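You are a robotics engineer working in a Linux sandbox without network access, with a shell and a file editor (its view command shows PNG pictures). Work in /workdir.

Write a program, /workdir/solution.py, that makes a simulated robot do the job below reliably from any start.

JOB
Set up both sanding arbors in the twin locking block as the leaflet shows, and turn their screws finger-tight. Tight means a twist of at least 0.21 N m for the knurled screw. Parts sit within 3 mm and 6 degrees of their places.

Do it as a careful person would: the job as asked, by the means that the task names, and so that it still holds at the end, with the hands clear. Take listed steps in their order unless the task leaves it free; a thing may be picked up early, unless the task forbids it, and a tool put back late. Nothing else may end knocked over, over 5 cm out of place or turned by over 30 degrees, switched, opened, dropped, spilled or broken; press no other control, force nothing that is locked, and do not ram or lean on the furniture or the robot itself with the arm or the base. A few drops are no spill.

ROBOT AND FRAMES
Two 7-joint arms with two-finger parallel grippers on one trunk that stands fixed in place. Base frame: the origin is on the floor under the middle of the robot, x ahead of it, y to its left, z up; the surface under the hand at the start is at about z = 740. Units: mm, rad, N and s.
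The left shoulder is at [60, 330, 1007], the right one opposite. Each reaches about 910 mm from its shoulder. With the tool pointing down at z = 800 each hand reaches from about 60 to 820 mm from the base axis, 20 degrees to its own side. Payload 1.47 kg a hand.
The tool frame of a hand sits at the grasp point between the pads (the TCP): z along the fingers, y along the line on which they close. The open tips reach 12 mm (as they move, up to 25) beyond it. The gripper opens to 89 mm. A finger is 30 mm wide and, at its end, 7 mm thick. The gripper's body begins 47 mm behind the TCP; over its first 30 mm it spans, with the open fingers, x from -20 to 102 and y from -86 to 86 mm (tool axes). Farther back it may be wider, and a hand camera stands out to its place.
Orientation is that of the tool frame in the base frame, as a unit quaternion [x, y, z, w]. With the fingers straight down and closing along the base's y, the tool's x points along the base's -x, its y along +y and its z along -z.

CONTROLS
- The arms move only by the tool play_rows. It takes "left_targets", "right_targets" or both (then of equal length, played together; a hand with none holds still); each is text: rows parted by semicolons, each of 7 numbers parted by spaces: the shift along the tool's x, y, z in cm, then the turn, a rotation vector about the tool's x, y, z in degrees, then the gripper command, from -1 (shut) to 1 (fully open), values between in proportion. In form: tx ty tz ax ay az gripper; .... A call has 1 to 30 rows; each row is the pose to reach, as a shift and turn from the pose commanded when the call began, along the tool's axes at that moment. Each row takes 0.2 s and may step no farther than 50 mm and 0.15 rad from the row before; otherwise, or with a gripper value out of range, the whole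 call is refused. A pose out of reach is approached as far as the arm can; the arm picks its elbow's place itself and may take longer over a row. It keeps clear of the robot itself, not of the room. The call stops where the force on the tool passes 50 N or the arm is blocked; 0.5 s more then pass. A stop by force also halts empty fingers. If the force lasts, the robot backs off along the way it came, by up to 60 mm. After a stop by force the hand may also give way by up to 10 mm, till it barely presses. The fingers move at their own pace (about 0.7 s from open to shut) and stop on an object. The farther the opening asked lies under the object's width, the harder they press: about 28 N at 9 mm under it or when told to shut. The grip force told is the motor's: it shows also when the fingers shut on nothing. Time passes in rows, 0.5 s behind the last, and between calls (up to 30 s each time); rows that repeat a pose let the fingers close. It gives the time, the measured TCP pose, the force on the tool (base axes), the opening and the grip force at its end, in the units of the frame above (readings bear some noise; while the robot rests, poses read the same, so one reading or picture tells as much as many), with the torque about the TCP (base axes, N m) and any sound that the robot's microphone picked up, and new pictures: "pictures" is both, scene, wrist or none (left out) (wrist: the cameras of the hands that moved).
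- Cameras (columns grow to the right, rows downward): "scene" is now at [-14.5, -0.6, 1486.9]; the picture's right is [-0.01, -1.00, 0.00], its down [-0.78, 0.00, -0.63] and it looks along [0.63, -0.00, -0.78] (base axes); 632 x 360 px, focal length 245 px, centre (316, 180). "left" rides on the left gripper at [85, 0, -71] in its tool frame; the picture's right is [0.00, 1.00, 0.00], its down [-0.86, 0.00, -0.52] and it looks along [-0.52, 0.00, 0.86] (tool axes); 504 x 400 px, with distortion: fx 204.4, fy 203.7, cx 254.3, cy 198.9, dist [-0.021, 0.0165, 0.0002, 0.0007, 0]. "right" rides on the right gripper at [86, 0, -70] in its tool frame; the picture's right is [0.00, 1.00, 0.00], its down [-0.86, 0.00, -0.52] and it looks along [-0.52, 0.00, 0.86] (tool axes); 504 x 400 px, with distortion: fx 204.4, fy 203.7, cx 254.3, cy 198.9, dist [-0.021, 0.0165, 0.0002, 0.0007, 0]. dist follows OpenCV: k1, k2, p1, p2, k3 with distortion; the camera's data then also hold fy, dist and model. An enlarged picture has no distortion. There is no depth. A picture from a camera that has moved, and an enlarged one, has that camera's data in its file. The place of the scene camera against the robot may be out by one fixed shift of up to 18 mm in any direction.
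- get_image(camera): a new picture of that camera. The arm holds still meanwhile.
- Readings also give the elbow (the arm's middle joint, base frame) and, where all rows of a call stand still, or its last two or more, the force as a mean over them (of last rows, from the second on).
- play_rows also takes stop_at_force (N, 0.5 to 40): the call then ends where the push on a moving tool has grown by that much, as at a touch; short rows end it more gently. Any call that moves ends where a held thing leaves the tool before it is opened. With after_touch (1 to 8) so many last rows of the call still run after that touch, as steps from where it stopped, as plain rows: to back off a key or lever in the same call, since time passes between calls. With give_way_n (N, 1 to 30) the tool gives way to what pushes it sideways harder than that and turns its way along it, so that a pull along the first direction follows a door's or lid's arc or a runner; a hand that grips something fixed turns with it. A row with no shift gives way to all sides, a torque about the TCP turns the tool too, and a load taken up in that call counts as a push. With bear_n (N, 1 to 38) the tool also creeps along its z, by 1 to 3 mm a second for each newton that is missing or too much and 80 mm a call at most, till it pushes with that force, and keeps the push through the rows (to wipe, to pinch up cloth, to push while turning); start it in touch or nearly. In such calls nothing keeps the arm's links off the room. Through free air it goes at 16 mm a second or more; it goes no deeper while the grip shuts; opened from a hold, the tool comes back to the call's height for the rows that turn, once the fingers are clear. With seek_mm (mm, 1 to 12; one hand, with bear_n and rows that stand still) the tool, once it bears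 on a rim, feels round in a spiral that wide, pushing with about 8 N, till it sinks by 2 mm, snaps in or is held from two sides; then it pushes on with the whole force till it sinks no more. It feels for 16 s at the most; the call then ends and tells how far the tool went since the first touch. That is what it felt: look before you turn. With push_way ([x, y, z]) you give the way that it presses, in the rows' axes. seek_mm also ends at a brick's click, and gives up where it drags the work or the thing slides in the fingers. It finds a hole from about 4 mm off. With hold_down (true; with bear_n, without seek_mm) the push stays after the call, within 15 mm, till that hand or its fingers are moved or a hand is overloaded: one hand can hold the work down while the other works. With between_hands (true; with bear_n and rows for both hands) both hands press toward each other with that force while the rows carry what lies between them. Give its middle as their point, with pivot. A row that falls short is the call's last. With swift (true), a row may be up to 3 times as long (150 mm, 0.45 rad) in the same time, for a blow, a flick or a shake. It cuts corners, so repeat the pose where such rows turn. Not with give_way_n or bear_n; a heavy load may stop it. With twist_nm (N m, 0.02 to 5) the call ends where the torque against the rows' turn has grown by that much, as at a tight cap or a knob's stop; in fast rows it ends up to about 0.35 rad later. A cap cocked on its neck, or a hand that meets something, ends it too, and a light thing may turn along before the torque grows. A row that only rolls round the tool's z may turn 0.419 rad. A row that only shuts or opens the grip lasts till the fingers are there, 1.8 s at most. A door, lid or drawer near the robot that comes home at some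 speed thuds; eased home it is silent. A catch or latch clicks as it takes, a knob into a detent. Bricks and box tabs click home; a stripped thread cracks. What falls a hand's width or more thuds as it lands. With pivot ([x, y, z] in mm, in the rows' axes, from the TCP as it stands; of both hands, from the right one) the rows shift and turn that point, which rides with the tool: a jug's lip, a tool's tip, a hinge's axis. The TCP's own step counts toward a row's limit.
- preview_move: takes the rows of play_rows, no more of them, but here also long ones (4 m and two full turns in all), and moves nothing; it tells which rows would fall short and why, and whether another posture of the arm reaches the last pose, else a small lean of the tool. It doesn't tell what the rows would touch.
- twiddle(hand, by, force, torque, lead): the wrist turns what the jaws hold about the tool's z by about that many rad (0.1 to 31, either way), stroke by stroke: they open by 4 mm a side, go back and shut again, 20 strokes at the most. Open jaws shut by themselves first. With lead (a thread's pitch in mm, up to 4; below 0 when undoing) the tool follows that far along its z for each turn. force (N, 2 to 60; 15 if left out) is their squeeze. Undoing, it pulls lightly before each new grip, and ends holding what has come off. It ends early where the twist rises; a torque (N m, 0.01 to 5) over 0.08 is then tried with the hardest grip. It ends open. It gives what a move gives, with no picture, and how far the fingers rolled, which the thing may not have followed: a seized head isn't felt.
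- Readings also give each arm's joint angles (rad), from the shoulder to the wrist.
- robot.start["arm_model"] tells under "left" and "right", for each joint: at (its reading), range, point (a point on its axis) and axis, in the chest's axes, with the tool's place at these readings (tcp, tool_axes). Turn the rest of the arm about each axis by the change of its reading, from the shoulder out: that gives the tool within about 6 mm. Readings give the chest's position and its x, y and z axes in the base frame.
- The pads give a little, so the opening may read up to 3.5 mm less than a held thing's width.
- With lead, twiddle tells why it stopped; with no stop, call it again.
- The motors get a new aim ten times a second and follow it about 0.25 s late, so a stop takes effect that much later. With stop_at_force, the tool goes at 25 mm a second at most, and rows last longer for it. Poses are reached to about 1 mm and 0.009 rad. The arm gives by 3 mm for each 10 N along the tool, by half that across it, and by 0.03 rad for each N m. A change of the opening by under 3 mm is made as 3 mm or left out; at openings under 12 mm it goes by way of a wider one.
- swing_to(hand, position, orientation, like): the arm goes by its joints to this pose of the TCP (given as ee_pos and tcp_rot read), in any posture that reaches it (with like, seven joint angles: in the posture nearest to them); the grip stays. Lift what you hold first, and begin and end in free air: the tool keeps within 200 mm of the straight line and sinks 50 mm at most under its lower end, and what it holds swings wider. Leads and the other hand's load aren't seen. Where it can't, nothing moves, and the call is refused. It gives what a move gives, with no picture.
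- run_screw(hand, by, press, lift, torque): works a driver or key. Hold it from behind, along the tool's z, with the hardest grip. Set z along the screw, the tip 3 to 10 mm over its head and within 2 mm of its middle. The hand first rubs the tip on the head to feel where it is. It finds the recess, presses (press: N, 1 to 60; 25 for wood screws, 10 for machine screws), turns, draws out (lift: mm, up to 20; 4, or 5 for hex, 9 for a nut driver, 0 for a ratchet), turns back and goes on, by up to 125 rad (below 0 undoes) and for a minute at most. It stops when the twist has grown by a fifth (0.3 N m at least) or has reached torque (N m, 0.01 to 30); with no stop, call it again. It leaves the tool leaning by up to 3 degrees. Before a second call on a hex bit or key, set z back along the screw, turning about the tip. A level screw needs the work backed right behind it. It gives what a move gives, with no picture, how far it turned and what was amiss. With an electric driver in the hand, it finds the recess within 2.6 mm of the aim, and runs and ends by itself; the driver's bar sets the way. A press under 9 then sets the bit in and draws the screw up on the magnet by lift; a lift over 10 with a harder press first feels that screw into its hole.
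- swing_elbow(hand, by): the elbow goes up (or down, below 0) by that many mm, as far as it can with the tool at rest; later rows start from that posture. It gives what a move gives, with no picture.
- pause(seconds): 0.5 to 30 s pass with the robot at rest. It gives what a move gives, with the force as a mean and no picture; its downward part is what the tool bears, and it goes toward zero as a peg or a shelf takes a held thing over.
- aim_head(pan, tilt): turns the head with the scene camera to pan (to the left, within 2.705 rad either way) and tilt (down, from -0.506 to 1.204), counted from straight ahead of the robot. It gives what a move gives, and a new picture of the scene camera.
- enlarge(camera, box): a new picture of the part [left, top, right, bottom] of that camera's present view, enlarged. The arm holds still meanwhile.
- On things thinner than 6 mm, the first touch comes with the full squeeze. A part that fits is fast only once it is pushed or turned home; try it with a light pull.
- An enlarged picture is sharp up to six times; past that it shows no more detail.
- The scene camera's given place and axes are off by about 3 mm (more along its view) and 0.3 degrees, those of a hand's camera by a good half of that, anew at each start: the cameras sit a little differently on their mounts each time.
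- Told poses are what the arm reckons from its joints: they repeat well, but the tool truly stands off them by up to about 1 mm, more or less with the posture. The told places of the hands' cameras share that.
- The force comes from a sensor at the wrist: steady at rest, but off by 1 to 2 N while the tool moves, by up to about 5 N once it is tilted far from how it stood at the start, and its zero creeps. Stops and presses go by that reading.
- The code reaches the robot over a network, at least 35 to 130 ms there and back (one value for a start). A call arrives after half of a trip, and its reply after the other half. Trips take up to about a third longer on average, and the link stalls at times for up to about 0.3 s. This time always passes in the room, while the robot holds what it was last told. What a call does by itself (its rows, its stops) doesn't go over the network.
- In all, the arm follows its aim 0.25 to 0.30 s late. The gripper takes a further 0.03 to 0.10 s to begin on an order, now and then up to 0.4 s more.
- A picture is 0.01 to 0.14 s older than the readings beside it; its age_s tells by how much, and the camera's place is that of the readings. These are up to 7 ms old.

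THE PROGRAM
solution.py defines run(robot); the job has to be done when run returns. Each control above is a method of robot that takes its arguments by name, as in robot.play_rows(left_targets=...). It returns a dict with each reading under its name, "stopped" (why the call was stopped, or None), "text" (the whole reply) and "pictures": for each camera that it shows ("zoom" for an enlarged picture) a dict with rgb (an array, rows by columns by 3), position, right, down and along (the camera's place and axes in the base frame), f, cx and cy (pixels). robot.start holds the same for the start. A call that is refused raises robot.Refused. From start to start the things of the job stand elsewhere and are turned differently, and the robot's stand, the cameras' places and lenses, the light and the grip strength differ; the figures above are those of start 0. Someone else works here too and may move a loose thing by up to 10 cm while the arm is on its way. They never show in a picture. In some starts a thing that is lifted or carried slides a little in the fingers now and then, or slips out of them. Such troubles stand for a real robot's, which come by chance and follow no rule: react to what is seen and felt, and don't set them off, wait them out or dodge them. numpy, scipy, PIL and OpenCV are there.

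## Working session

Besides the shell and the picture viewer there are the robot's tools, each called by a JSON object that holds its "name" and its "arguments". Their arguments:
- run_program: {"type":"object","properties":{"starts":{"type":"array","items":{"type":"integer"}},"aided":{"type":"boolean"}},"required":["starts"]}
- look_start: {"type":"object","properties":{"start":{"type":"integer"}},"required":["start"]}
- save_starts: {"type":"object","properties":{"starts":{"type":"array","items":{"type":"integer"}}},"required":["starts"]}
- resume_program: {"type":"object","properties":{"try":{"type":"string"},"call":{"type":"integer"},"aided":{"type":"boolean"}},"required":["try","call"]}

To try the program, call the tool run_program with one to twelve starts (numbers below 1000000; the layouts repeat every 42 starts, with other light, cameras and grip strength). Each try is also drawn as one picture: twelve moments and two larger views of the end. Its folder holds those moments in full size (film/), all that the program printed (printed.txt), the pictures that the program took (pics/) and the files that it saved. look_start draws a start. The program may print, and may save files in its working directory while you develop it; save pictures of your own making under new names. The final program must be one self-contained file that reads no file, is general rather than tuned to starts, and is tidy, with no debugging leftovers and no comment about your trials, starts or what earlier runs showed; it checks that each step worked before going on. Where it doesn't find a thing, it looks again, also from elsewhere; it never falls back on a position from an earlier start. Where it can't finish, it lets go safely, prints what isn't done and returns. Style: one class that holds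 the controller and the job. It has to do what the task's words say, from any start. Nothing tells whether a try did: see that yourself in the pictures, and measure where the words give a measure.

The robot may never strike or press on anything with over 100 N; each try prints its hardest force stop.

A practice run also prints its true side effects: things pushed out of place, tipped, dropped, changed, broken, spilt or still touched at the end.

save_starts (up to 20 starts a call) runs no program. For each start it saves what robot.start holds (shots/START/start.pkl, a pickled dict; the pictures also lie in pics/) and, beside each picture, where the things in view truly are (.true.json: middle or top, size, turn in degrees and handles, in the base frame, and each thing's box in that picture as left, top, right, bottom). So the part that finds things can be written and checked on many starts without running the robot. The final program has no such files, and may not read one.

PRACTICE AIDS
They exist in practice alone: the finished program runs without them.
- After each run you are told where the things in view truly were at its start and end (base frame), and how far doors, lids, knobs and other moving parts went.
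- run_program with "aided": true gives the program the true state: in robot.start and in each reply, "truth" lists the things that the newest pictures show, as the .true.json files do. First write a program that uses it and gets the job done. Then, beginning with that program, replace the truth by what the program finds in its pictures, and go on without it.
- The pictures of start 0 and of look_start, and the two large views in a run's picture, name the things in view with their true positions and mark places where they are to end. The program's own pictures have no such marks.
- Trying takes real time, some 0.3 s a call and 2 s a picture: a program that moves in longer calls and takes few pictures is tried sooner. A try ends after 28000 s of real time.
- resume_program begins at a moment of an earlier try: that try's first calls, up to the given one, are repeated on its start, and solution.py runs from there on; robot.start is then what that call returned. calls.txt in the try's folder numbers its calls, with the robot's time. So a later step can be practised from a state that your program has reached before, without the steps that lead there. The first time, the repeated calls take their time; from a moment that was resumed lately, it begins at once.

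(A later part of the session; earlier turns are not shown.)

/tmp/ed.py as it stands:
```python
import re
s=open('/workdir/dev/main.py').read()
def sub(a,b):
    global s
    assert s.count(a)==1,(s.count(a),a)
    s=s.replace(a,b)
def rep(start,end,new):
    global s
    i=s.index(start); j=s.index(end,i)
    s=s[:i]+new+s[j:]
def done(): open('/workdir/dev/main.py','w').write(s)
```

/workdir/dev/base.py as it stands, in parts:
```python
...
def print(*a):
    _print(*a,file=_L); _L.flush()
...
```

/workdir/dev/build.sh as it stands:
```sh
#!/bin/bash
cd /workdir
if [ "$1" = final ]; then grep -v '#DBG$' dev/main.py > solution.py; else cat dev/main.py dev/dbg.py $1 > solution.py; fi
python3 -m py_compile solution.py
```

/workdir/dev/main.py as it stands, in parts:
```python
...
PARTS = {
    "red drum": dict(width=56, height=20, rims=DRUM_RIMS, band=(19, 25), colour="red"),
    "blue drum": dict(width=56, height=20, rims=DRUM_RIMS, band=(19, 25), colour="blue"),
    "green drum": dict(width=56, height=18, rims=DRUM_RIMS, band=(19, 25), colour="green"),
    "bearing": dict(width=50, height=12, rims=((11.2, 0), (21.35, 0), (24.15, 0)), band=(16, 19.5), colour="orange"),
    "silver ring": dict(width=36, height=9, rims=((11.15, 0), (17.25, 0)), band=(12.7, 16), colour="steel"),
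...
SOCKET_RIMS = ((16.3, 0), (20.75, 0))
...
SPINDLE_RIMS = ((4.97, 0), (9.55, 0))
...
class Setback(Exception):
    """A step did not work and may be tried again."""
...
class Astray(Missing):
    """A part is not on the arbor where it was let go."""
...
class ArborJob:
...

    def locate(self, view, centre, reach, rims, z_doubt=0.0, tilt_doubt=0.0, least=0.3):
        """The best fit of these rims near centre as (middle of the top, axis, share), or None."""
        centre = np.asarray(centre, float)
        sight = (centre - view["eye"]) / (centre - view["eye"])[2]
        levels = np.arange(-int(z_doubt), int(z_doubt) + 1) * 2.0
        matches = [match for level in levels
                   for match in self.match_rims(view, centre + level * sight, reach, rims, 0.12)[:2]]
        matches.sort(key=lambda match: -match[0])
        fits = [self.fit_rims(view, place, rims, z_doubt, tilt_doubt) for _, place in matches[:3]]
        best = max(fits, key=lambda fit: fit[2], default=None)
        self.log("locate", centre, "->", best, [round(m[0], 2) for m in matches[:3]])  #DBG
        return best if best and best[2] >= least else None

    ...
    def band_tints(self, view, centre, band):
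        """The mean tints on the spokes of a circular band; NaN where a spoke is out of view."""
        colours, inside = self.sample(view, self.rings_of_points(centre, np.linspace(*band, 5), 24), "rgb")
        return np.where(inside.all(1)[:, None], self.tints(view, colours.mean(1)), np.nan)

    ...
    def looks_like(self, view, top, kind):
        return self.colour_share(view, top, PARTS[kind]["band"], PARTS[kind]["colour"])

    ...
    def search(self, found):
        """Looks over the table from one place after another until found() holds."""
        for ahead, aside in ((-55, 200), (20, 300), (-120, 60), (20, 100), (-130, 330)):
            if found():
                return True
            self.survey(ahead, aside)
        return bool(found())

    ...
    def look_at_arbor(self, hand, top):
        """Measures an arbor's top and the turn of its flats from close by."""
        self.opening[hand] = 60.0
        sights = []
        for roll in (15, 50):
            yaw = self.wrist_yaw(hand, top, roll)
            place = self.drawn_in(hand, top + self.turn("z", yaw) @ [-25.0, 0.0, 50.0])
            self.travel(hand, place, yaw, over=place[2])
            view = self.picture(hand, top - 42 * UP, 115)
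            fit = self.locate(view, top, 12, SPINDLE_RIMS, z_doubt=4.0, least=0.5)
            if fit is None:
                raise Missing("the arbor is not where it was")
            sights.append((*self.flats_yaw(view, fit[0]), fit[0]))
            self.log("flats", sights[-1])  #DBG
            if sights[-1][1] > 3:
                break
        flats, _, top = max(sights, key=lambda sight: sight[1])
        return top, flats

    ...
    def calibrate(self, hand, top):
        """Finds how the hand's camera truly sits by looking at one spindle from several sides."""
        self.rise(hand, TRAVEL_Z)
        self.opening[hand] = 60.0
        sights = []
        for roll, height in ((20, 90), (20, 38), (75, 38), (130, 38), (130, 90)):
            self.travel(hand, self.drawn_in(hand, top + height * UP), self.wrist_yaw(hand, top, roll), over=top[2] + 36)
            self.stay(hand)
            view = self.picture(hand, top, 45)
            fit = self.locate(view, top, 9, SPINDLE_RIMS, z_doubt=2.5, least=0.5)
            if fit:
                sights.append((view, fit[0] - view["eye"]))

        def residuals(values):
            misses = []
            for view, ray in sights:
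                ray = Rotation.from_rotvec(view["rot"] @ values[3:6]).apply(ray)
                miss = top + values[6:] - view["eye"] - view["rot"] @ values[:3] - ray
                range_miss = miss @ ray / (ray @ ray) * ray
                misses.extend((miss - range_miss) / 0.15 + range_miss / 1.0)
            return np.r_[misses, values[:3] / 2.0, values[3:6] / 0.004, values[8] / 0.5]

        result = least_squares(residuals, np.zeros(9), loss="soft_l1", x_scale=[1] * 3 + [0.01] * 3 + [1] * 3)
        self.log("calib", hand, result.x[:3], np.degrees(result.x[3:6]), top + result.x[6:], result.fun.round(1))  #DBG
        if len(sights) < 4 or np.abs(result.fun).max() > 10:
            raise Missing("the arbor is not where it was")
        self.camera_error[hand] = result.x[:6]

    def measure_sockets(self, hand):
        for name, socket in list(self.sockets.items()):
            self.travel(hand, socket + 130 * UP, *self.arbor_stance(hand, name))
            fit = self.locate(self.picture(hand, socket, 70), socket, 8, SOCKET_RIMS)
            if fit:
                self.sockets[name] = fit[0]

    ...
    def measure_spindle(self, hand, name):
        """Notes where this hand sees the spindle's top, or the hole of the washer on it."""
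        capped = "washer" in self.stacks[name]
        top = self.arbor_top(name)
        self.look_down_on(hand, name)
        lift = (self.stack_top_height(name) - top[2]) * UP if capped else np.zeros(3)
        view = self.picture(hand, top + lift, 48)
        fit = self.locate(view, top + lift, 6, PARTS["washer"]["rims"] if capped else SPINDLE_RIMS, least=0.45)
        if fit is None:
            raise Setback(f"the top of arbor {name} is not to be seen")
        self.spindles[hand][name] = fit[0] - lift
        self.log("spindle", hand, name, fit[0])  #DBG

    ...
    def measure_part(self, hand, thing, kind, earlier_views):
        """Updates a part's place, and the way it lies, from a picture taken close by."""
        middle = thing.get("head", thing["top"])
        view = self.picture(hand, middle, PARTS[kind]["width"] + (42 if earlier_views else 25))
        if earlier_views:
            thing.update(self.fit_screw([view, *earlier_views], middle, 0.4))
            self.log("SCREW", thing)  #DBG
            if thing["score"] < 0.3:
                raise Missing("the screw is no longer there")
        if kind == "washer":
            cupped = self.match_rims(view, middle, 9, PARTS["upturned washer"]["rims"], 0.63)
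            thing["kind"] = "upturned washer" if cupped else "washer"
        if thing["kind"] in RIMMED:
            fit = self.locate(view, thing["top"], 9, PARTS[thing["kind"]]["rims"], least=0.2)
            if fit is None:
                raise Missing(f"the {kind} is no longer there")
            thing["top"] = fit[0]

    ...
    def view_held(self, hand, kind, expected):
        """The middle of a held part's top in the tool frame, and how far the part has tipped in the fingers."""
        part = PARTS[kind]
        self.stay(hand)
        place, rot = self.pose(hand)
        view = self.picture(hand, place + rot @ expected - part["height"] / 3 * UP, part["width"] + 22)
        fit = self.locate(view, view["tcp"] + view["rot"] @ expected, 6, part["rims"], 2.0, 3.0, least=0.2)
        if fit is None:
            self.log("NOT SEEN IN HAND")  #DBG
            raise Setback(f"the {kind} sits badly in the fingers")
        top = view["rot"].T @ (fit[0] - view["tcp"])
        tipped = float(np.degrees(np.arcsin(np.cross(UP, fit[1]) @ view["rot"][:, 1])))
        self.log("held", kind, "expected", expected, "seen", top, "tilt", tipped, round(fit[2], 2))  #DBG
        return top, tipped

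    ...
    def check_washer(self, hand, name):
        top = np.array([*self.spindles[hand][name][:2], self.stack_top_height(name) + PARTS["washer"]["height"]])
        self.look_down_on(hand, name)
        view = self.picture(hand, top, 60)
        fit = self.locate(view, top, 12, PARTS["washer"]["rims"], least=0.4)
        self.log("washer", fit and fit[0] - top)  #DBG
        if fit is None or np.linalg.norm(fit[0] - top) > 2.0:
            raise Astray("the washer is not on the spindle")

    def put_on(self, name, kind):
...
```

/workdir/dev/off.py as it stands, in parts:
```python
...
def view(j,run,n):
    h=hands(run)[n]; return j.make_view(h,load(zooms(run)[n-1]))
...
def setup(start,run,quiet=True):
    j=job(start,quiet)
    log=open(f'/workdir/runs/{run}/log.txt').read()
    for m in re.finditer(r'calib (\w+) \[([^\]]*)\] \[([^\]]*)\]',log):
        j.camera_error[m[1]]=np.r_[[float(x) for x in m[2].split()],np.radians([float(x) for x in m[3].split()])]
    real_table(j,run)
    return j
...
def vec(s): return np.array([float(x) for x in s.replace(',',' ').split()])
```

View /tmp/m.png

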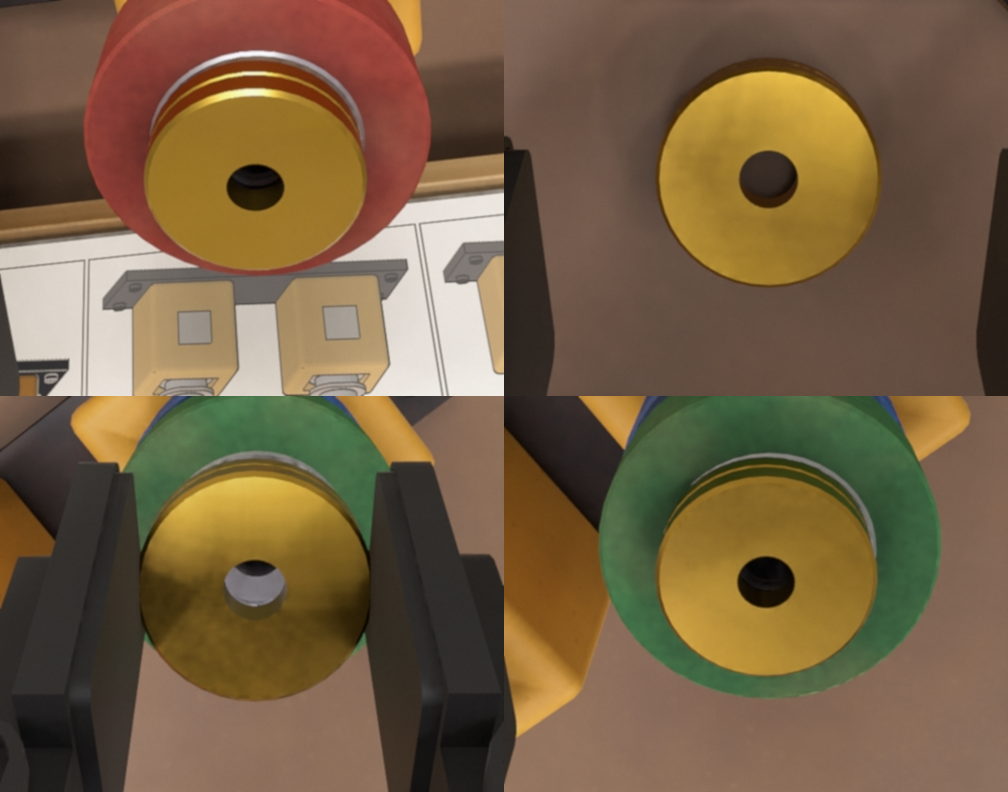

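```bash
cd /workdir; cat dev/off.py | head -60; awk -F'[][]' '$2>=640 && $2<=665' runs/031_start70/log.txt | grep -v "stock\|newkey" | sed 's/ j \[[^]]*\]//' | cut -c1-190; grep -n "washer None" -B1 runs/02[2-9]*/log.txt runs/03*/log.txt | cut -c1-200
```

```text
import sys,pickle,json,glob,os,time
sys.path.insert(0,'/workdir/dev')
from vis import load,save
from main import *
np.set_printoptions(precision=2,suppress=True,linewidth=220,legacy='1.25')
class R:
    Refused=Exception
def job(start,quiet=False):
    r=R(); r.start=pickle.load(open(f'/workdir/shots/{start%42}/start.pkl','rb'))
    ArborJob.log=(lambda s,*a:None) if quiet else (lambda s,*a:print(*a))
    j=ArborJob(r); j.to_do=[("B","arbor"),("A","arbor")]; return j
def table(j,v):
    c=v['rgb'].reshape(-1,3)[::7]; l=np.log(c+5)
    m=(abs(l[:,0]-l[:,1]-.26)<.1)&(abs(l[:,2]-l[:,1]+.24)<.1); j.table_colour[v['hand']]=np.median(c[m],0)
def zooms(run): return sorted(glob.glob(f'/workdir/runs/{run}/pics/*zoom.png'),key=lambda p:int(os.path.basename(p).split('_')[0]))
import re
def hands(run): return {int(m[1]):m[2] for m in re.finditer(r'\. pic (\d+) (\w+)',open(f'/workdir/runs/{run}/log.txt').read())}
def view(j,run,n):
    h=hands(run)[n]; return j.make_view(h,load(zooms(run)[n-1]))
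def real_table(j,run):
    for n in (1,2):
        v=view(j,run,n); x,y=v['tcp'][0]+25,v['tcp'][1]
        patch = j.rings_of_points([x - 40, y, TABLE], np.linspace(10, 110, 40), 120)
        colours, inside = j.sample(v, patch, "rgb"); logs = np.log(colours[inside] + 5)
        brown = (np.abs(logs[:, 0] - logs[:, 1] - 0.26) < 0.16) & (np.abs(logs[:, 2] - logs[:, 1] + 0.24) < 0.16)
        j.table_colour[v['hand']] = np.median(colours[inside][brown if brown.mean() > 0.15 else slice(None)], 0)
def truth(start):
    out={}
    for f in glob.glob(f'/workdir/shots/{start%42}/pics/*.true.json'):
        d=json.load(open(f)); d=d if isinstance(d,list) else d.get('things',d)
        for t in d:
            c=t.get('centre') or t.get('middle')
            if c: out[(t['name'],round(c[0]/5),round(c[1]/5))]=(t['name'],np.array(c))
    return list(out.values())
def setup(start,run,quiet=True):
    j=job(start,quiet)
    log=open(f'/workdir/runs/{run}/log.txt').read()
    for m in re.finditer(r'calib (\w+) \[([^\]]*)\] \[([^\]]*)\]',log):
        j.camera_error[m[1]]=np.r_[[float(x) for x in m[2].split()],np.radians([float(x) for x in m[3].split()])]
    real_table(j,run)
    return j
def over(j,v,curves,sc=2):
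    im=cv2.resize(np.clip(v['rgb']*1.4,0,255).astype(np.uint8),None,fx=sc,fy=sc,interpolation=cv2.INTER_CUBIC)
    for P,col in curves:
        for u,w in (j.project(v,P).reshape(-1,2)+.5)*sc-.5: cv2.circle(im,(int(u),int(w)),1,col,-1)
    return im
def vec(s): return np.array([float(x) for x in s.replace(',',' ').split()])
[640]   . r [503.2, 42.8, 990.6] yaw 8 F [0.9, -0.3, 0.3] Tz 0.01 w 48.0 0.0   
[642]   . r [502.1, 43.1, 865.9] yaw 8 F [1.0, -0.2, 0.2] Tz 0.0 w 48.0 0.0   
[645]   . r [502.9, 43.4, 814.0] yaw 8 F [0.7, -0.3, 0.2] Tz 0.01 w 48.0 0.1 {'stop_at_force': 7}  
[645]   . pic 73 right
[645] locate [502.82  42.73 750.  ] -> (array([502.36,  42.53, 750.  ]), array([-0., -0.,  1.]), 0.5128789457182089) [0.95, 0.22]
[645]   . r [501.9, 43.5, 812.0] yaw 8 F [0.9, -0.1, 0.3] Tz 0.01 w 48.0 0.1   
[649]   . r [502.4, 42.7, 766.0] yaw 8 F [0.9, -0.1, 0.2] Tz 0.01 w 48.0 0.0 {'stop_at_force': 7}  
[650]   . r [502.5, 42.7, 766.2] yaw 7 F [0.9, -0.3, 0.3] Tz 0.01 w 33.3 28.1   
[650] grasp 34 33.3 28.1
[651]   . r [502.5, 42.7, 766.2] yaw 7 F [0.9, -0.2, 0.3] Tz 0.01 w 33.3 28.2   
[651]   . pic 74 right
[651] locate [501.67  42.6  750.74] -> (array([501.06,  43.16, 751.31]), array([0., 0., 1.]), 0.9895833333333334) [0.95, 0.9, 0.89]
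[651] held washer expected [ 1.1  0.  15.2] seen [ 1.63  0.64 14.62] tilt 0.17 0.99
[652]   . r [502.6, 42.7, 856.5] yaw 7 F [0.8, -0.1, 0.3] Tz 0.0 w 0.0 22.6  stopped in row 6 (right hand): the held thing left the tool; the commanded pose is now the measured one 
[654]   . r [502.5, 42.7, 856.5] yaw 7 F [1.1, -0.2, 0.3] Tz 0.0 w 46.1 0.1   
[656]   . r [502.3, 42.7, 981.3] yaw 7 F [0.8, -0.2, 0.1] Tz 0.01 w 46.1 0.1   
[658]   . r [502.9, 42.9, 1010.3] yaw 7 F [1.0, 0.0, 0.1] Tz 0.01 w 65.9 0.1   
[659]   . r [597.7, -82.9, 1010.7] yaw 5 F [1.0, -0.1, 0.3] Tz 0.0 w 65.9 0.1   
[660]   . r [597.7, -82.4, 980.4] yaw 5 F [1.0, 0.0, -0.1] Tz 0.0 w 65.9 0.0   
[661]   . r [597.6, -82.3, 980.8] yaw 5 F [0.9, -0.2, 0.4] Tz 0.0 w 65.9 0.0   
[661]   . pic 75 right
[661] locate [597.81 -81.47 935.5 ] -> (array([590.85, -83.52, 935.5 ]), array([-0., -0.,  1.]), 0.30712879879865795) [0.68, 0.2]
[661] washer None
[661] SETBACK Astray('the washer is not on the spindle')
[662]   . r [597.9, -81.7, 1010.5] yaw 5 F [1.1, -0.1, 0.4] Tz 0.0 w 65.9 0.0   
runs/024_start44/log.txt-571-[593] locate [598.05  48.92 935.5 ] -> (array([591.32,  49.65, 935.5 ]), array([ 0., -0.,  1.]), 0.3792943488030384) [0.71, 0.18]
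runs/024_start44/log.txt:572:[593] washer None
--
runs/031_start70/log.txt-630-[661] locate [597.81 -81.47 935.5 ] -> (array([590.85, -83.52, 935.5 ]), array([-0., -0.,  1.]), 0.30712879879865795) [0.68, 0.2]
runs/031_start70/log.txt:631:[661] washer None
--
runs/031_start71/log.txt-724-[842] locate [596.22 -82.37 935.5 ] -> (array([596.37, -81.67, 935.5 ]), array([ 0., -0.,  1.]), 0.375) [0.83, 0.22]
runs/031_start71/log.txt:725:[842] washer None
```

```bash
cd /workdir; cat > /tmp/audit.py <<'E'
import glob,re,collections,numpy as np
D=collections.defaultdict(list)
for f in sorted(glob.glob('runs/0[23]*/log.txt')):
    run=f.split('/')[1]
    if int(run[:3])<23: continue
    L=[l for l in open(f) if l.startswith('[') and '  . ' not in l[:12]]
    step=None
    for i,l in enumerate(L):
        m=re.search(r'=== STEP (.*)',l)
        if m: step=m.group(1)
        m=re.search(r'\] locate \[.*\), ([\d.]+)\) \[([\d.]+)',l)
        if m:
            nx=L[i+1].split('] ',1)[1].split() if i+1<len(L) else ['']
            z=float(re.search(r'locate \[\s*\S+\s+\S+\s+([\d.]+)',l).group(1))
            if nx[0]=='held': key='held '+' '.join(nx[1:nx.index('expected')])
            elif nx[0]=='spindle': key='spindle capped' if z>932 else 'spindle'
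            elif nx[0]=='washer': key='washer check'
            elif nx[0]=='flats': key='arbor look'
            elif z<800: key='part '+step.split(' ',1)[1]
            elif abs(z-828)<2: key='socket'
            else: key='other '+nx[0]
            D[key].append((float(m.group(1)),float(m.group(2)),run))
        m=re.search(r'\] locate_over \[.*\] ([\d.]+) ([\d.]+)',l)
        if m:
            nx=L[i+1].split('] ',1)[1].split()
            D['over '+(' '.join(nx[:2]) if nx[0]=='arbor' else 'screw')].append((float(m.group(1)),float(m.group(2)),run))
for k,v in sorted(D.items()):
    s=sorted(v); mm=sorted(x[1] for x in v)
    print('%-22s n=%4d share low %s med %.2f | match low %s med %.2f'%(k,len(v),[(round(x[0],2),x[2][:3]+'_'+x[2][9:]) for x in s[:3]],s[len(s)//2][0],mm[:3],mm[len(mm)//2]))
E
python3 /tmp/audit.py
```

```text
arbor look             n= 180 share low [(0.61, '028_61'), (0.66, '023_4'), (0.66, '031_71')] med 0.89 | match low [0.84, 0.85, 0.85] med 0.91
held bearing           n= 116 share low [(0.8, '030_67'), (0.83, '030_67'), (0.84, '031_109')] med 0.95 | match low [0.8, 0.82, 0.82] med 0.87
held black ring        n= 116 share low [(0.42, '030_25'), (0.43, '023_42'), (0.43, '031_109')] med 0.49 | match low [0.54, 0.55, 0.55] med 0.63
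held blue drum         n= 115 share low [(0.91, '024_44'), (0.91, '031_65'), (0.92, '030_62')] med 0.96 | match low [0.88, 0.89, 0.89] med 0.92
held green drum        n= 115 share low [(0.91, '031_66'), (0.92, '028_57'), (0.92, '028_61')] med 0.96 | match low [0.87, 0.88, 0.88] med 0.91
held red drum          n= 115 share low [(0.86, '030_67'), (0.86, '030_25'), (0.89, '031_109')] med 0.95 | match low [0.86, 0.87, 0.87] med 0.92
held screw             n= 226 share low [(0.37, '023_12'), (0.38, '031_69'), (0.39, '023_42')] med 0.48 | match low [0.4, 0.4, 0.41] med 0.49
held silver ring       n= 349 share low [(0.64, '030_144'), (0.74, '028_61'), (0.78, '023_12')] med 0.96 | match low [0.7, 0.72, 0.72] med 0.85
held upturned washer   n=   1 share low [(0.89, '028_56')] med 0.89 | match low [0.72] med 0.72
held washer            n= 231 share low [(0.54, '023_4'), (0.61, '023_4'), (0.62, '028_86')] med 0.95 | match low [0.74, 0.75, 0.76] med 0.87
other TRIAL            n=   5 share low [(0.86, '025_45'), (0.89, '025_46'), (0.9, '025_46')] med 0.90 | match low [0.63, 0.68, 0.71] med 0.71
other arbor            n=  91 share low [(0.25, '024_51'), (0.72, '024_43'), (0.73, '023_3')] med 0.87 | match low [0.22, 0.62, 0.63] med 0.74
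other calib            n= 128 share low [(0.66, '028_61'), (0.83, '023_4'), (0.85, '028_57')] med 1.00 | match low [0.97, 0.98, 0.98] med 0.99
other locate           n= 512 share low [(0.68, '028_61'), (0.68, '028_57'), (0.71, '028_55')] med 0.94 | match low [0.76, 0.78, 0.79] med 0.93
over arbor in          n= 203 share low [(0.58, '031_71'), (0.72, '028_61'), (0.74, '031_71')] med 0.91 | match low [0.54, 0.6, 0.6] med 0.76
over arbor seated      n=  92 share low [(0.6, '028_61'), (0.66, '029_23'), (0.67, '028_61')] med 0.85 | match low [0.7, 0.7, 0.7] med 0.82
over screw             n= 313 share low [(0.39, '030_144'), (0.4, '031_64'), (0.4, '031_70')] med 0.52 | match low [0.5, 0.51, 0.51] med 0.61
part bearing           n=  62 share low [(0.4, '031_66'), (0.41, '024_50'), (0.41, '024_44')] med 0.53 | match low [0.91, 0.91, 0.91] med 0.95
part black ring        n=  61 share low [(0.42, '031_109'), (0.43, '029_27'), (0.43, '028_102')] med 0.51 | match low [0.7, 0.71, 0.72] med 0.76
part blue drum         n=  58 share low [(0.48, '023_9'), (0.49, '028_58'), (0.5, '029_23')] med 0.66 | match low [0.9, 0.9, 0.9] med 0.93
part green drum        n=  59 share low [(0.52, '028_58'), (0.52, '029_23'), (0.52, '028_59')] med 0.65 | match low [0.9, 0.91, 0.91] med 0.93
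part red drum          n=  60 share low [(0.49, '028_59'), (0.5, '023_9'), (0.5, '028_58')] med 0.61 | match low [0.91, 0.92, 0.92] med 0.94
part screw             n= 115 share low [(0.4, '031_70'), (0.4, '024_46'), (0.4, '023_4')] med 0.51 | match low [0.52, 0.52, 0.54] med 0.60
part silver ring       n= 181 share low [(0.48, '028_58'), (0.49, '024_50'), (0.49, '023_13')] med 0.58 | match low [0.87, 0.89, 0.91] med 0.94
part washer            n= 120 share low [(0.5, '031_65'), (0.5, '023_13'), (0.5, '024_44')] med 0.65 | match low [0.79, 0.9, 0.9] med 0.94
socket                 n= 142 share low [(0.43, '023_13'), (0.5, '026_13'), (0.51, '023_13')] med 0.86 | match low [0.77, 0.85, 0.86] med 0.90
spindle                n= 213 share low [(0.67, '028_61'), (0.71, '031_71'), (0.71, '028_61')] med 0.79 | match low [0.71, 0.71, 0.72] med 0.75
spindle capped         n= 117 share low [(0.5, '023_19'), (0.5, '031_109'), (0.5, '029_23')] med 0.50 | match low [0.82, 0.82, 0.83] med 0.87
washer check           n= 117 share low [(0.31, '031_70'), (0.38, '031_71'), (0.38, '024_44')] med 0.50 | match low [0.68, 0.71, 0.78] med 0.85
```

```bash
cd /workdir; ls shots | tr '\n' ' '; cat > /tmp/wc.py <<'E'
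import sys; sys.path.insert(0,'/workdir/dev')
from off import *
res=[]
for f in sorted(glob.glob('/workdir/runs/0[23]*/log.txt')):
    run=f.split('/')[3]
    if int(run[:3])<23: continue
    L=open(f).read().split('\n'); j=None
    for i,l in enumerate(L):
        if re.search(r'\] washer (None|\[)',l):
            n=int(re.search(r'pic (\d+)',L[i-2])[1]); top=vec(re.search(r'locate \[([^\]]*)\]',L[i-1])[1])
            j=j or setup(0,run)
            # camera mounts differ per start, but only the colours matter here
            v=view(j,run,n)
            t=j.band_tints(v,top,(7,14))
            hue=np.degrees(np.arctan2(t[:,2],t[:,1])); sat=np.hypot(t[:,1],t[:,2])
            res.append((j.looks_like(v,top,'washer'),run,'None' in l,np.median(hue).round(),np.median(sat).round(2),np.median(t[:,0]).round(2)))
res.sort()
for r in res[:10]: print(r)
a=np.array([r[3:] for r in res if r[0]>0.5]); print(len(res),a.min(0),a.max(0))
E
python3 /tmp/wc.py
```

```text
0 1 10 11 12 13 14 15 16 17 18 19 2 3 4 5 6 7 8 9 (0.0, '024_start44', True, 22.0, 0.06, 0.08)
(0.0, '029_start21', False, 116.0, 0.05, 0.36)
(0.0, '031_start70', True, -130.0, 0.04, 0.17)
(1.0, '023_start12', False, -78.0, 0.92, -0.04)
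(1.0, '023_start12', False, -78.0, 1.02, -0.1)
(1.0, '023_start13', False, -78.0, 0.94, -0.06)
(1.0, '023_start13', False, -78.0, 1.05, -0.25)
(1.0, '023_start15', False, -78.0, 0.92, -0.08)
(1.0, '023_start15', False, -77.0, 1.02, -0.23)
(1.0, '023_start17', False, -77.0, 1.01, -0.24)
117 [-79.     0.87  -0.44] [-77.     1.07   0.07]
```

```bash
cd /workdir; cat > /tmp/e1.py <<'E'
exec(open('/tmp/ed.py').read())
sub('''        fit = self.locate(view, top, 12, PARTS["washer"]["rims"], least=0.4)
        self.log("washer", fit and fit[0] - top)  #DBG
        if fit is None or np.linalg.norm(fit[0] - top) > 2.0:
            raise Astray("the washer is not on the spindle")
''','''        fit = self.locate(view, top, 12, PARTS["washer"]["rims"])
        self.log("washer", fit and fit[0] - top, self.looks_like(view, top, "washer"))  #DBG
        if self.looks_like(view, top, "washer") < 0.4:
            raise Astray("the washer is not on the spindle")
        if fit is None or np.linalg.norm(fit[0] - top) > 2.5:
            raise Setback("the washer sits askew")
''')
sub('''tilt_doubt=0.0, least=0.3):''','''tilt_doubt=0.0, least=0.2):''')
sub('''PARTS["washer"]["rims"] if capped else SPINDLE_RIMS, least=0.45)''','''PARTS["washer"]["rims"] if capped else SPINDLE_RIMS, least=0.25)''')
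sub('''PARTS[thing["kind"]]["rims"], least=0.2)''','''PARTS[thing["kind"]]["rims"])''')
sub('''part["rims"], 2.0, 3.0, least=0.2)''','''part["rims"], 2.0, 3.0)''')
sub('''z_doubt=4.0, least=0.5)''','''z_doubt=4.0, least=0.4)''')
sub('''z_doubt=2.5, least=0.5)''','''z_doubt=2.5, least=0.45)''')
sub('''socket, 8, SOCKET_RIMS)''','''socket, 8, SOCKET_RIMS, least=0.3)''')
done()
E
python3 /tmp/e1.py; f(){ awk -F'[][]' -v a=$2 -v b=$3 '$2>=a && $2<=b' runs/$1/log.txt | grep -v "stock\|newkey" | sed 's/ j \[[^]]*\]//' | cut -c1-180; echo; }; f 031_start104 198 209; f 031_start66 368 379;  f 031_start71 682 692; f 031_start71 98 200
```

```text
[198]   . r [505.7, -76.7, 865.5] yaw -3 F [-0.1, 0.2, 0.1] Tz 0.0 w 50.1 0.0   
[201]   . r [506.0, -76.5, 813.5] yaw -3 F [-0.1, 0.3, 0.1] Tz 0.0 w 50.1 0.1 {'stop_at_force': 7}  
[201]   . pic 29 right
[201] locate [505.6 -76.8 755. ] -> (array([503.79, -77.53, 755.  ]), array([-0.,  0.,  1.]), 0.4964855649094615) [0.75, 0.34]
[202]   . r [504.2, -77.6, 812.7] yaw -3 F [-0.2, 0.2, 0.0] Tz 0.01 w 50.1 0.2   
[205]   . r [504.1, -77.7, 765.7] yaw -3 F [0.0, 0.2, 0.2] Tz 0.01 w 50.1 0.1 {'stop_at_force': 7}  
[206]   . r [504.1, -77.7, 765.6] yaw -3 F [0.0, 0.2, 0.2] Tz 0.01 w 0.0 21.4   
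[206] grasp 36 0.0 21.4
[208]   . r [504.1, -77.7, 765.6] yaw -3 F [0.0, 0.2, 0.1] Tz 0.0 w 50.1 0.0   
[208] SETBACK Missing('the fingers did not close on it')

[368]   . r [424.3, -60.3, 866.4] yaw 19 F [-0.1, 0.3, 0.3] Tz 0.0 w 50.1 0.1   
[371]   . r [424.3, -60.5, 813.6] yaw 19 F [-0.6, 0.2, 0.2] Tz -0.01 w 50.1 0.1 {'stop_at_force': 7}  
[371]   . pic 45 right
[371] locate [424.02 -60.52 749.  ] -> (array([423.58, -60.48, 749.  ]), array([-0., -0.,  1.]), 0.5729166666666666) [0.96, 0.48]
[372]   . r [423.3, -60.3, 811.7] yaw 19 F [-0.1, 0.4, 0.2] Tz 0.01 w 50.1 0.0   
[375]   . r [423.2, -60.3, 766.1] yaw 19 F [-0.4, 0.4, 0.4] Tz 0.01 w 50.1 0.1 {'stop_at_force': 7}  
[376]   . r [423.4, -60.2, 766.2] yaw 19 F [-0.5, 0.4, 0.1] Tz 0.01 w 0.0 20.8   
[376] grasp 36 0.0 20.8
[378]   . r [423.4, -60.2, 766.2] yaw 19 F [-0.4, 0.3, 0.2] Tz 0.0 w 50.1 0.0   
[378] SETBACK Missing('the fingers did not close on it')

[684]   . r [538.3, -313.8, 813.2] yaw -16 F [0.9, -0.2, 0.1] Tz 0.0 w 69.5 0.1 {'stop_at_force': 7}  
[684]   . pic 74 right
[684] locate [ 538.63 -313.57  758.  ] -> (array([ 537.92, -313.41,  758.  ]), array([-0.,  0.,  1.]), 0.8854166666666666) [0.93, 0.26]
[685]   . r [538.2, -313.7, 811.1] yaw -16 F [0.7, 0.4, -0.1] Tz 0.0 w 69.5 0.0   
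[689]   . r [538.2, -314.0, 765.0] yaw -16 F [0.6, -0.1, 0.2] Tz 0.0 w 69.5 0.1 {'stop_at_force': 7}  
[690]   . r [538.2, -314.0, 765.0] yaw -16 F [0.7, -0.2, 0.2] Tz 0.0 w 50.5 0.1   
[690] grasp 56 50.5 0.1
[691]   . r [538.2, -314.0, 765.0] yaw -16 F [0.8, 0.0, 0.1] Tz 0.0 w 69.5 0.1   
[691] SETBACK Missing('the fingers did not close on it')

[102]   . l [554.1, 269.3, 893.6] yaw 138 F [0.3, -0.2, 0.0] Tz 0.0 w 50.2 0.1 {'stop_at_force': 7}  
[103]   . l [553.8, 268.9, 893.6] yaw 138 F [-0.9, -1.5, 0.5] Tz 0.02 w 22.0 27.7   
[103] grasp 22 22.0 27.7
[106]   . l [553.9, 269.6, 1010.1] yaw 138 F [0.5, -0.3, -6.2] Tz -0.01 w 20.5 28.2   
[107]   . l [553.8, 269.5, 1009.6] yaw 138 F [0.4, -0.4, -6.2] Tz 0.0 w 20.5 27.6   
[107]   . pic 15 left
[107] locate_over [ -1.47   0.08 -22.38] 0.58 0.89
[107] arbor in hand [ -1.47   0.08 -22.38]
[107] SETBACK Setback('the arbor hangs too low in the fingers to pass over the block')
[108]   . l [554.0, 269.3, 1009.6] yaw 138 F [0.2, -0.4, -6.2] Tz 0.0 w 20.5 27.2   
[113]   . l [553.7, 268.8, 943.2] yaw 138 F [0.3, -0.1, -4.1] Tz 0.01 w 20.5 28.7 {'stop_at_force': 9} stopped in row 18 (left hand): the force on the tool changed by as much as wa
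[114]   . l [554.0, 268.7, 943.2] yaw 138 F [-2.4, 0.2, 2.8] Tz 0.0 w 20.5 28.1 {'stop_at_force': 9}  
[116]   . l [553.7, 268.8, 943.1] yaw 138 F [0.2, -0.4, 0.0] Tz 0.0 w 50.2 0.1   
[118]   . l [553.7, 268.7, 1005.8] yaw 138 F [0.2, -0.3, 0.0] Tz 0.0 w 50.2 0.2   
[119]   . l [553.9, 268.7, 1009.8] yaw 138 F [0.2, -0.2, 0.1] Tz -0.01 w 50.2 0.0   
[124]   . l [516.5, 183.7, 1099.3] yaw 2 F [0.2, -0.1, 0.1] Tz 0.0 w 88.9 0.1   
[125]   . l [516.5, 183.2, 1099.6] yaw 2 F [0.2, -0.2, 0.2] Tz 0.01 w 88.9 0.1   
[125]   . pic 17 left
[128]   . r [517.1, -216.3, 1099.4] yaw -6 F [0.4, 0.1, 0.5] Tz 0.01 w 88.9 0.0   
[129]   . r [516.7, -217.0, 1100.3] yaw -6 F [0.5, -0.2, 0.1] Tz 0.0 w 88.9 0.0   
[129]   . pic 18 right
[129] === STEP B arbor
[134]   . l [528.0, 267.7, 970.7] yaw 8 F [0.0, -0.4, 0.0] Tz 0.0 w 60.0 0.0   
[135]   . l [528.6, 266.4, 971.3] yaw 8 F [-0.1, -0.4, 0.0] Tz 0.0 w 60.0 0.0   
[135]   . pic 19 left
[135] locate [553.03 270.43 921.  ] -> (array([554.56, 270.56, 919.9 ]), array([0., 0., 1.]), 0.6770833333333334) [0.9, 0.9, 0.89]
[135] flats (26.09202136561487, 5.423559411120954, array([554.56, 270.56, 919.9 ]))
[135] carry plan (19.6, 133.1583451811027, 12.0)
[135] carry 133.16 12.0 -26.11
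[142]   . l [554.5, 269.9, 964.8] yaw 133 F [0.2, -0.1, 0.3] Tz -0.01 w 50.2 0.1   
[143]   . l [554.5, 270.1, 965.0] yaw 133 F [0.3, -0.2, 0.2] Tz -0.01 w 50.2 0.0   
[147]   . l [554.5, 270.8, 893.9] yaw 133 F [0.3, -0.3, 0.3] Tz -0.01 w 50.2 0.0 {'stop_at_force': 7}  
[149]   . l [554.0, 270.3, 894.0] yaw 133 F [-1.8, -1.9, 0.3] Tz -0.01 w 22.0 27.8   
[149] grasp 22 22.0 27.8
[152]   . l [554.5, 271.0, 1010.6] yaw 133 F [0.2, -0.4, -6.1] Tz 0.0 w 22.0 28.0   
[153]   . l [554.5, 270.8, 1010.2] yaw 133 F [0.2, -0.3, -6.2] Tz 0.01 w 22.0 27.7   
[153]   . pic 20 left
[153] locate_over [-0.34 -0.35 26.8 ] 0.91 0.8
[153] arbor in hand [-0.34 -0.35 26.8 ]
[156]   . r [359.7, -400.7, 1079.4] yaw -33 F [0.4, 0.1, 0.2] Tz -0.01 w 88.9 0.0   
[160]   . l [597.3, -82.8, 1010.4] yaw 107 F [0.3, -0.2, -6.3] Tz -0.02 w 22.0 27.7   
[160]   . l [597.3, -82.8, 1010.0] yaw 107 F [0.2, 0.0, -6.2] Tz -0.01 w 22.0 27.7   
[161]   . l [596.6, -83.0, 1010.5] yaw 107 F [0.3, -0.3, -5.9] Tz -0.01 w 22.0 27.8   
[161]   . pic 21 left
[161] locate_over [-0.5  -0.03 26.73] 0.93 0.77
[161] arbor in hand [-0.5  -0.03 26.73]
[162]   . l [597.2, -82.3, 1003.8] yaw 107 F [0.2, -0.3, -6.1] Tz 0.01 w 22.0 27.6 {'twist_nm': 0.4}  
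[168]   . l [597.1, -83.2, 902.1] yaw 107 F [-0.5, -0.3, -0.3] Tz 0.04 w 22.0 27.6 {'stop_at_force': 12}  
[168] arbor left 0 -0.17
[171]   . l [597.0, -83.2, 902.0] yaw 107 F [0.4, -0.2, 0.1] Tz -0.02 w 50.5 0.1   
[174]   . l [597.0, -82.4, 974.0] yaw 107 F [0.3, -0.4, 0.2] Tz -0.01 w 50.5 0.0   
[174]   . l [597.2, -83.5, 977.3] yaw 107 F [0.4, -0.4, 0.2] Tz -0.02 w 50.5 0.0   
[175]   . l [597.4, -83.5, 977.3] yaw 107 F [0.3, -0.3, 0.2] Tz -0.01 w 50.5 0.1   
[175]   . pic 22 left
[175] locate_over [0.33 0.07 0.55] 0.86 0.97
[175] arbor seated [0.33 0.07 0.55]
[175] === STEP A arbor
[177]   . l [596.2, -83.3, 1010.2] yaw 107 F [0.4, -0.3, -0.1] Tz -0.02 w 50.5 0.1   
[181]   . l [607.7, 305.6, 971.7] yaw 13 F [0.2, 0.0, 0.4] Tz -0.01 w 59.7 0.0   
[182]   . l [607.8, 305.4, 971.5] yaw 13 F [0.1, -0.2, 0.3] Tz -0.01 w 59.7 0.1   
[182]   . pic 23 left
[182] locate [631.43 311.23 921.  ] -> (array([634.16, 310.93, 919.49]), array([0., 0., 1.]), 0.71875) [0.92, 0.92, 0.91]
[182] flats (52.813110214263304, 1.9700301987741184, array([634.16, 310.93, 919.49]))
[184]   . l [614.9, 292.0, 970.6] yaw 48 F [-0.2, 0.0, 0.2] Tz 0.0 w 59.7 0.0   
[185]   . l [614.9, 292.0, 970.9] yaw 48 F [0.2, -0.1, 0.4] Tz 0.0 w 59.7 0.0   
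[185]   . pic 24 left
[185] locate [631.43 311.23 921.  ] -> (array([632.59, 310.7 , 921.19]), array([-0., -0.,  1.]), 0.6875) [0.95, 0.95, 0.95]
[185] flats (52.08511834781774, 4.8043335707607255, array([632.59, 310.7 , 921.19]))
[185] carry plan (24.55, 43.07898696057092, 0.0)
[185] carry 43.08 0.0 -52.1
[189]   . l [632.6, 311.2, 965.9] yaw 43 F [0.2, -0.3, 0.1] Tz -0.01 w 50.5 0.1   
[193]   . l [632.9, 310.4, 895.1] yaw 43 F [0.0, -0.1, 0.1] Tz 0.0 w 50.5 0.1 {'stop_at_force': 7}  
[194]   . l [632.8, 310.5, 895.1] yaw 43 F [-0.2, 0.0, 0.1] Tz 0.0 w 21.7 27.6   
[194] grasp 22 21.7 27.6
[196]   . l [633.1, 311.1, 976.0] yaw 43 F [0.2, 0.0, 0.4] Tz 0.0 w 0.0 22.3  stopped in row 8 (left hand): the held thing left the tool; the commanded pose is now the measured one
[196] SETBACK Slipped('it slipped out of the fingers')
[198]   . l [633.3, 310.7, 1009.7] yaw 43 F [0.1, -0.2, 0.1] Tz 0.0 w 0.0 22.8   
[200]   . l [516.1, 183.2, 1099.7] yaw 2 F [0.1, -0.2, 0.4] Tz 0.0 w 88.9 0.1   
```

```bash
cd /workdir; dev/build.sh
```

```text
(no output)
```

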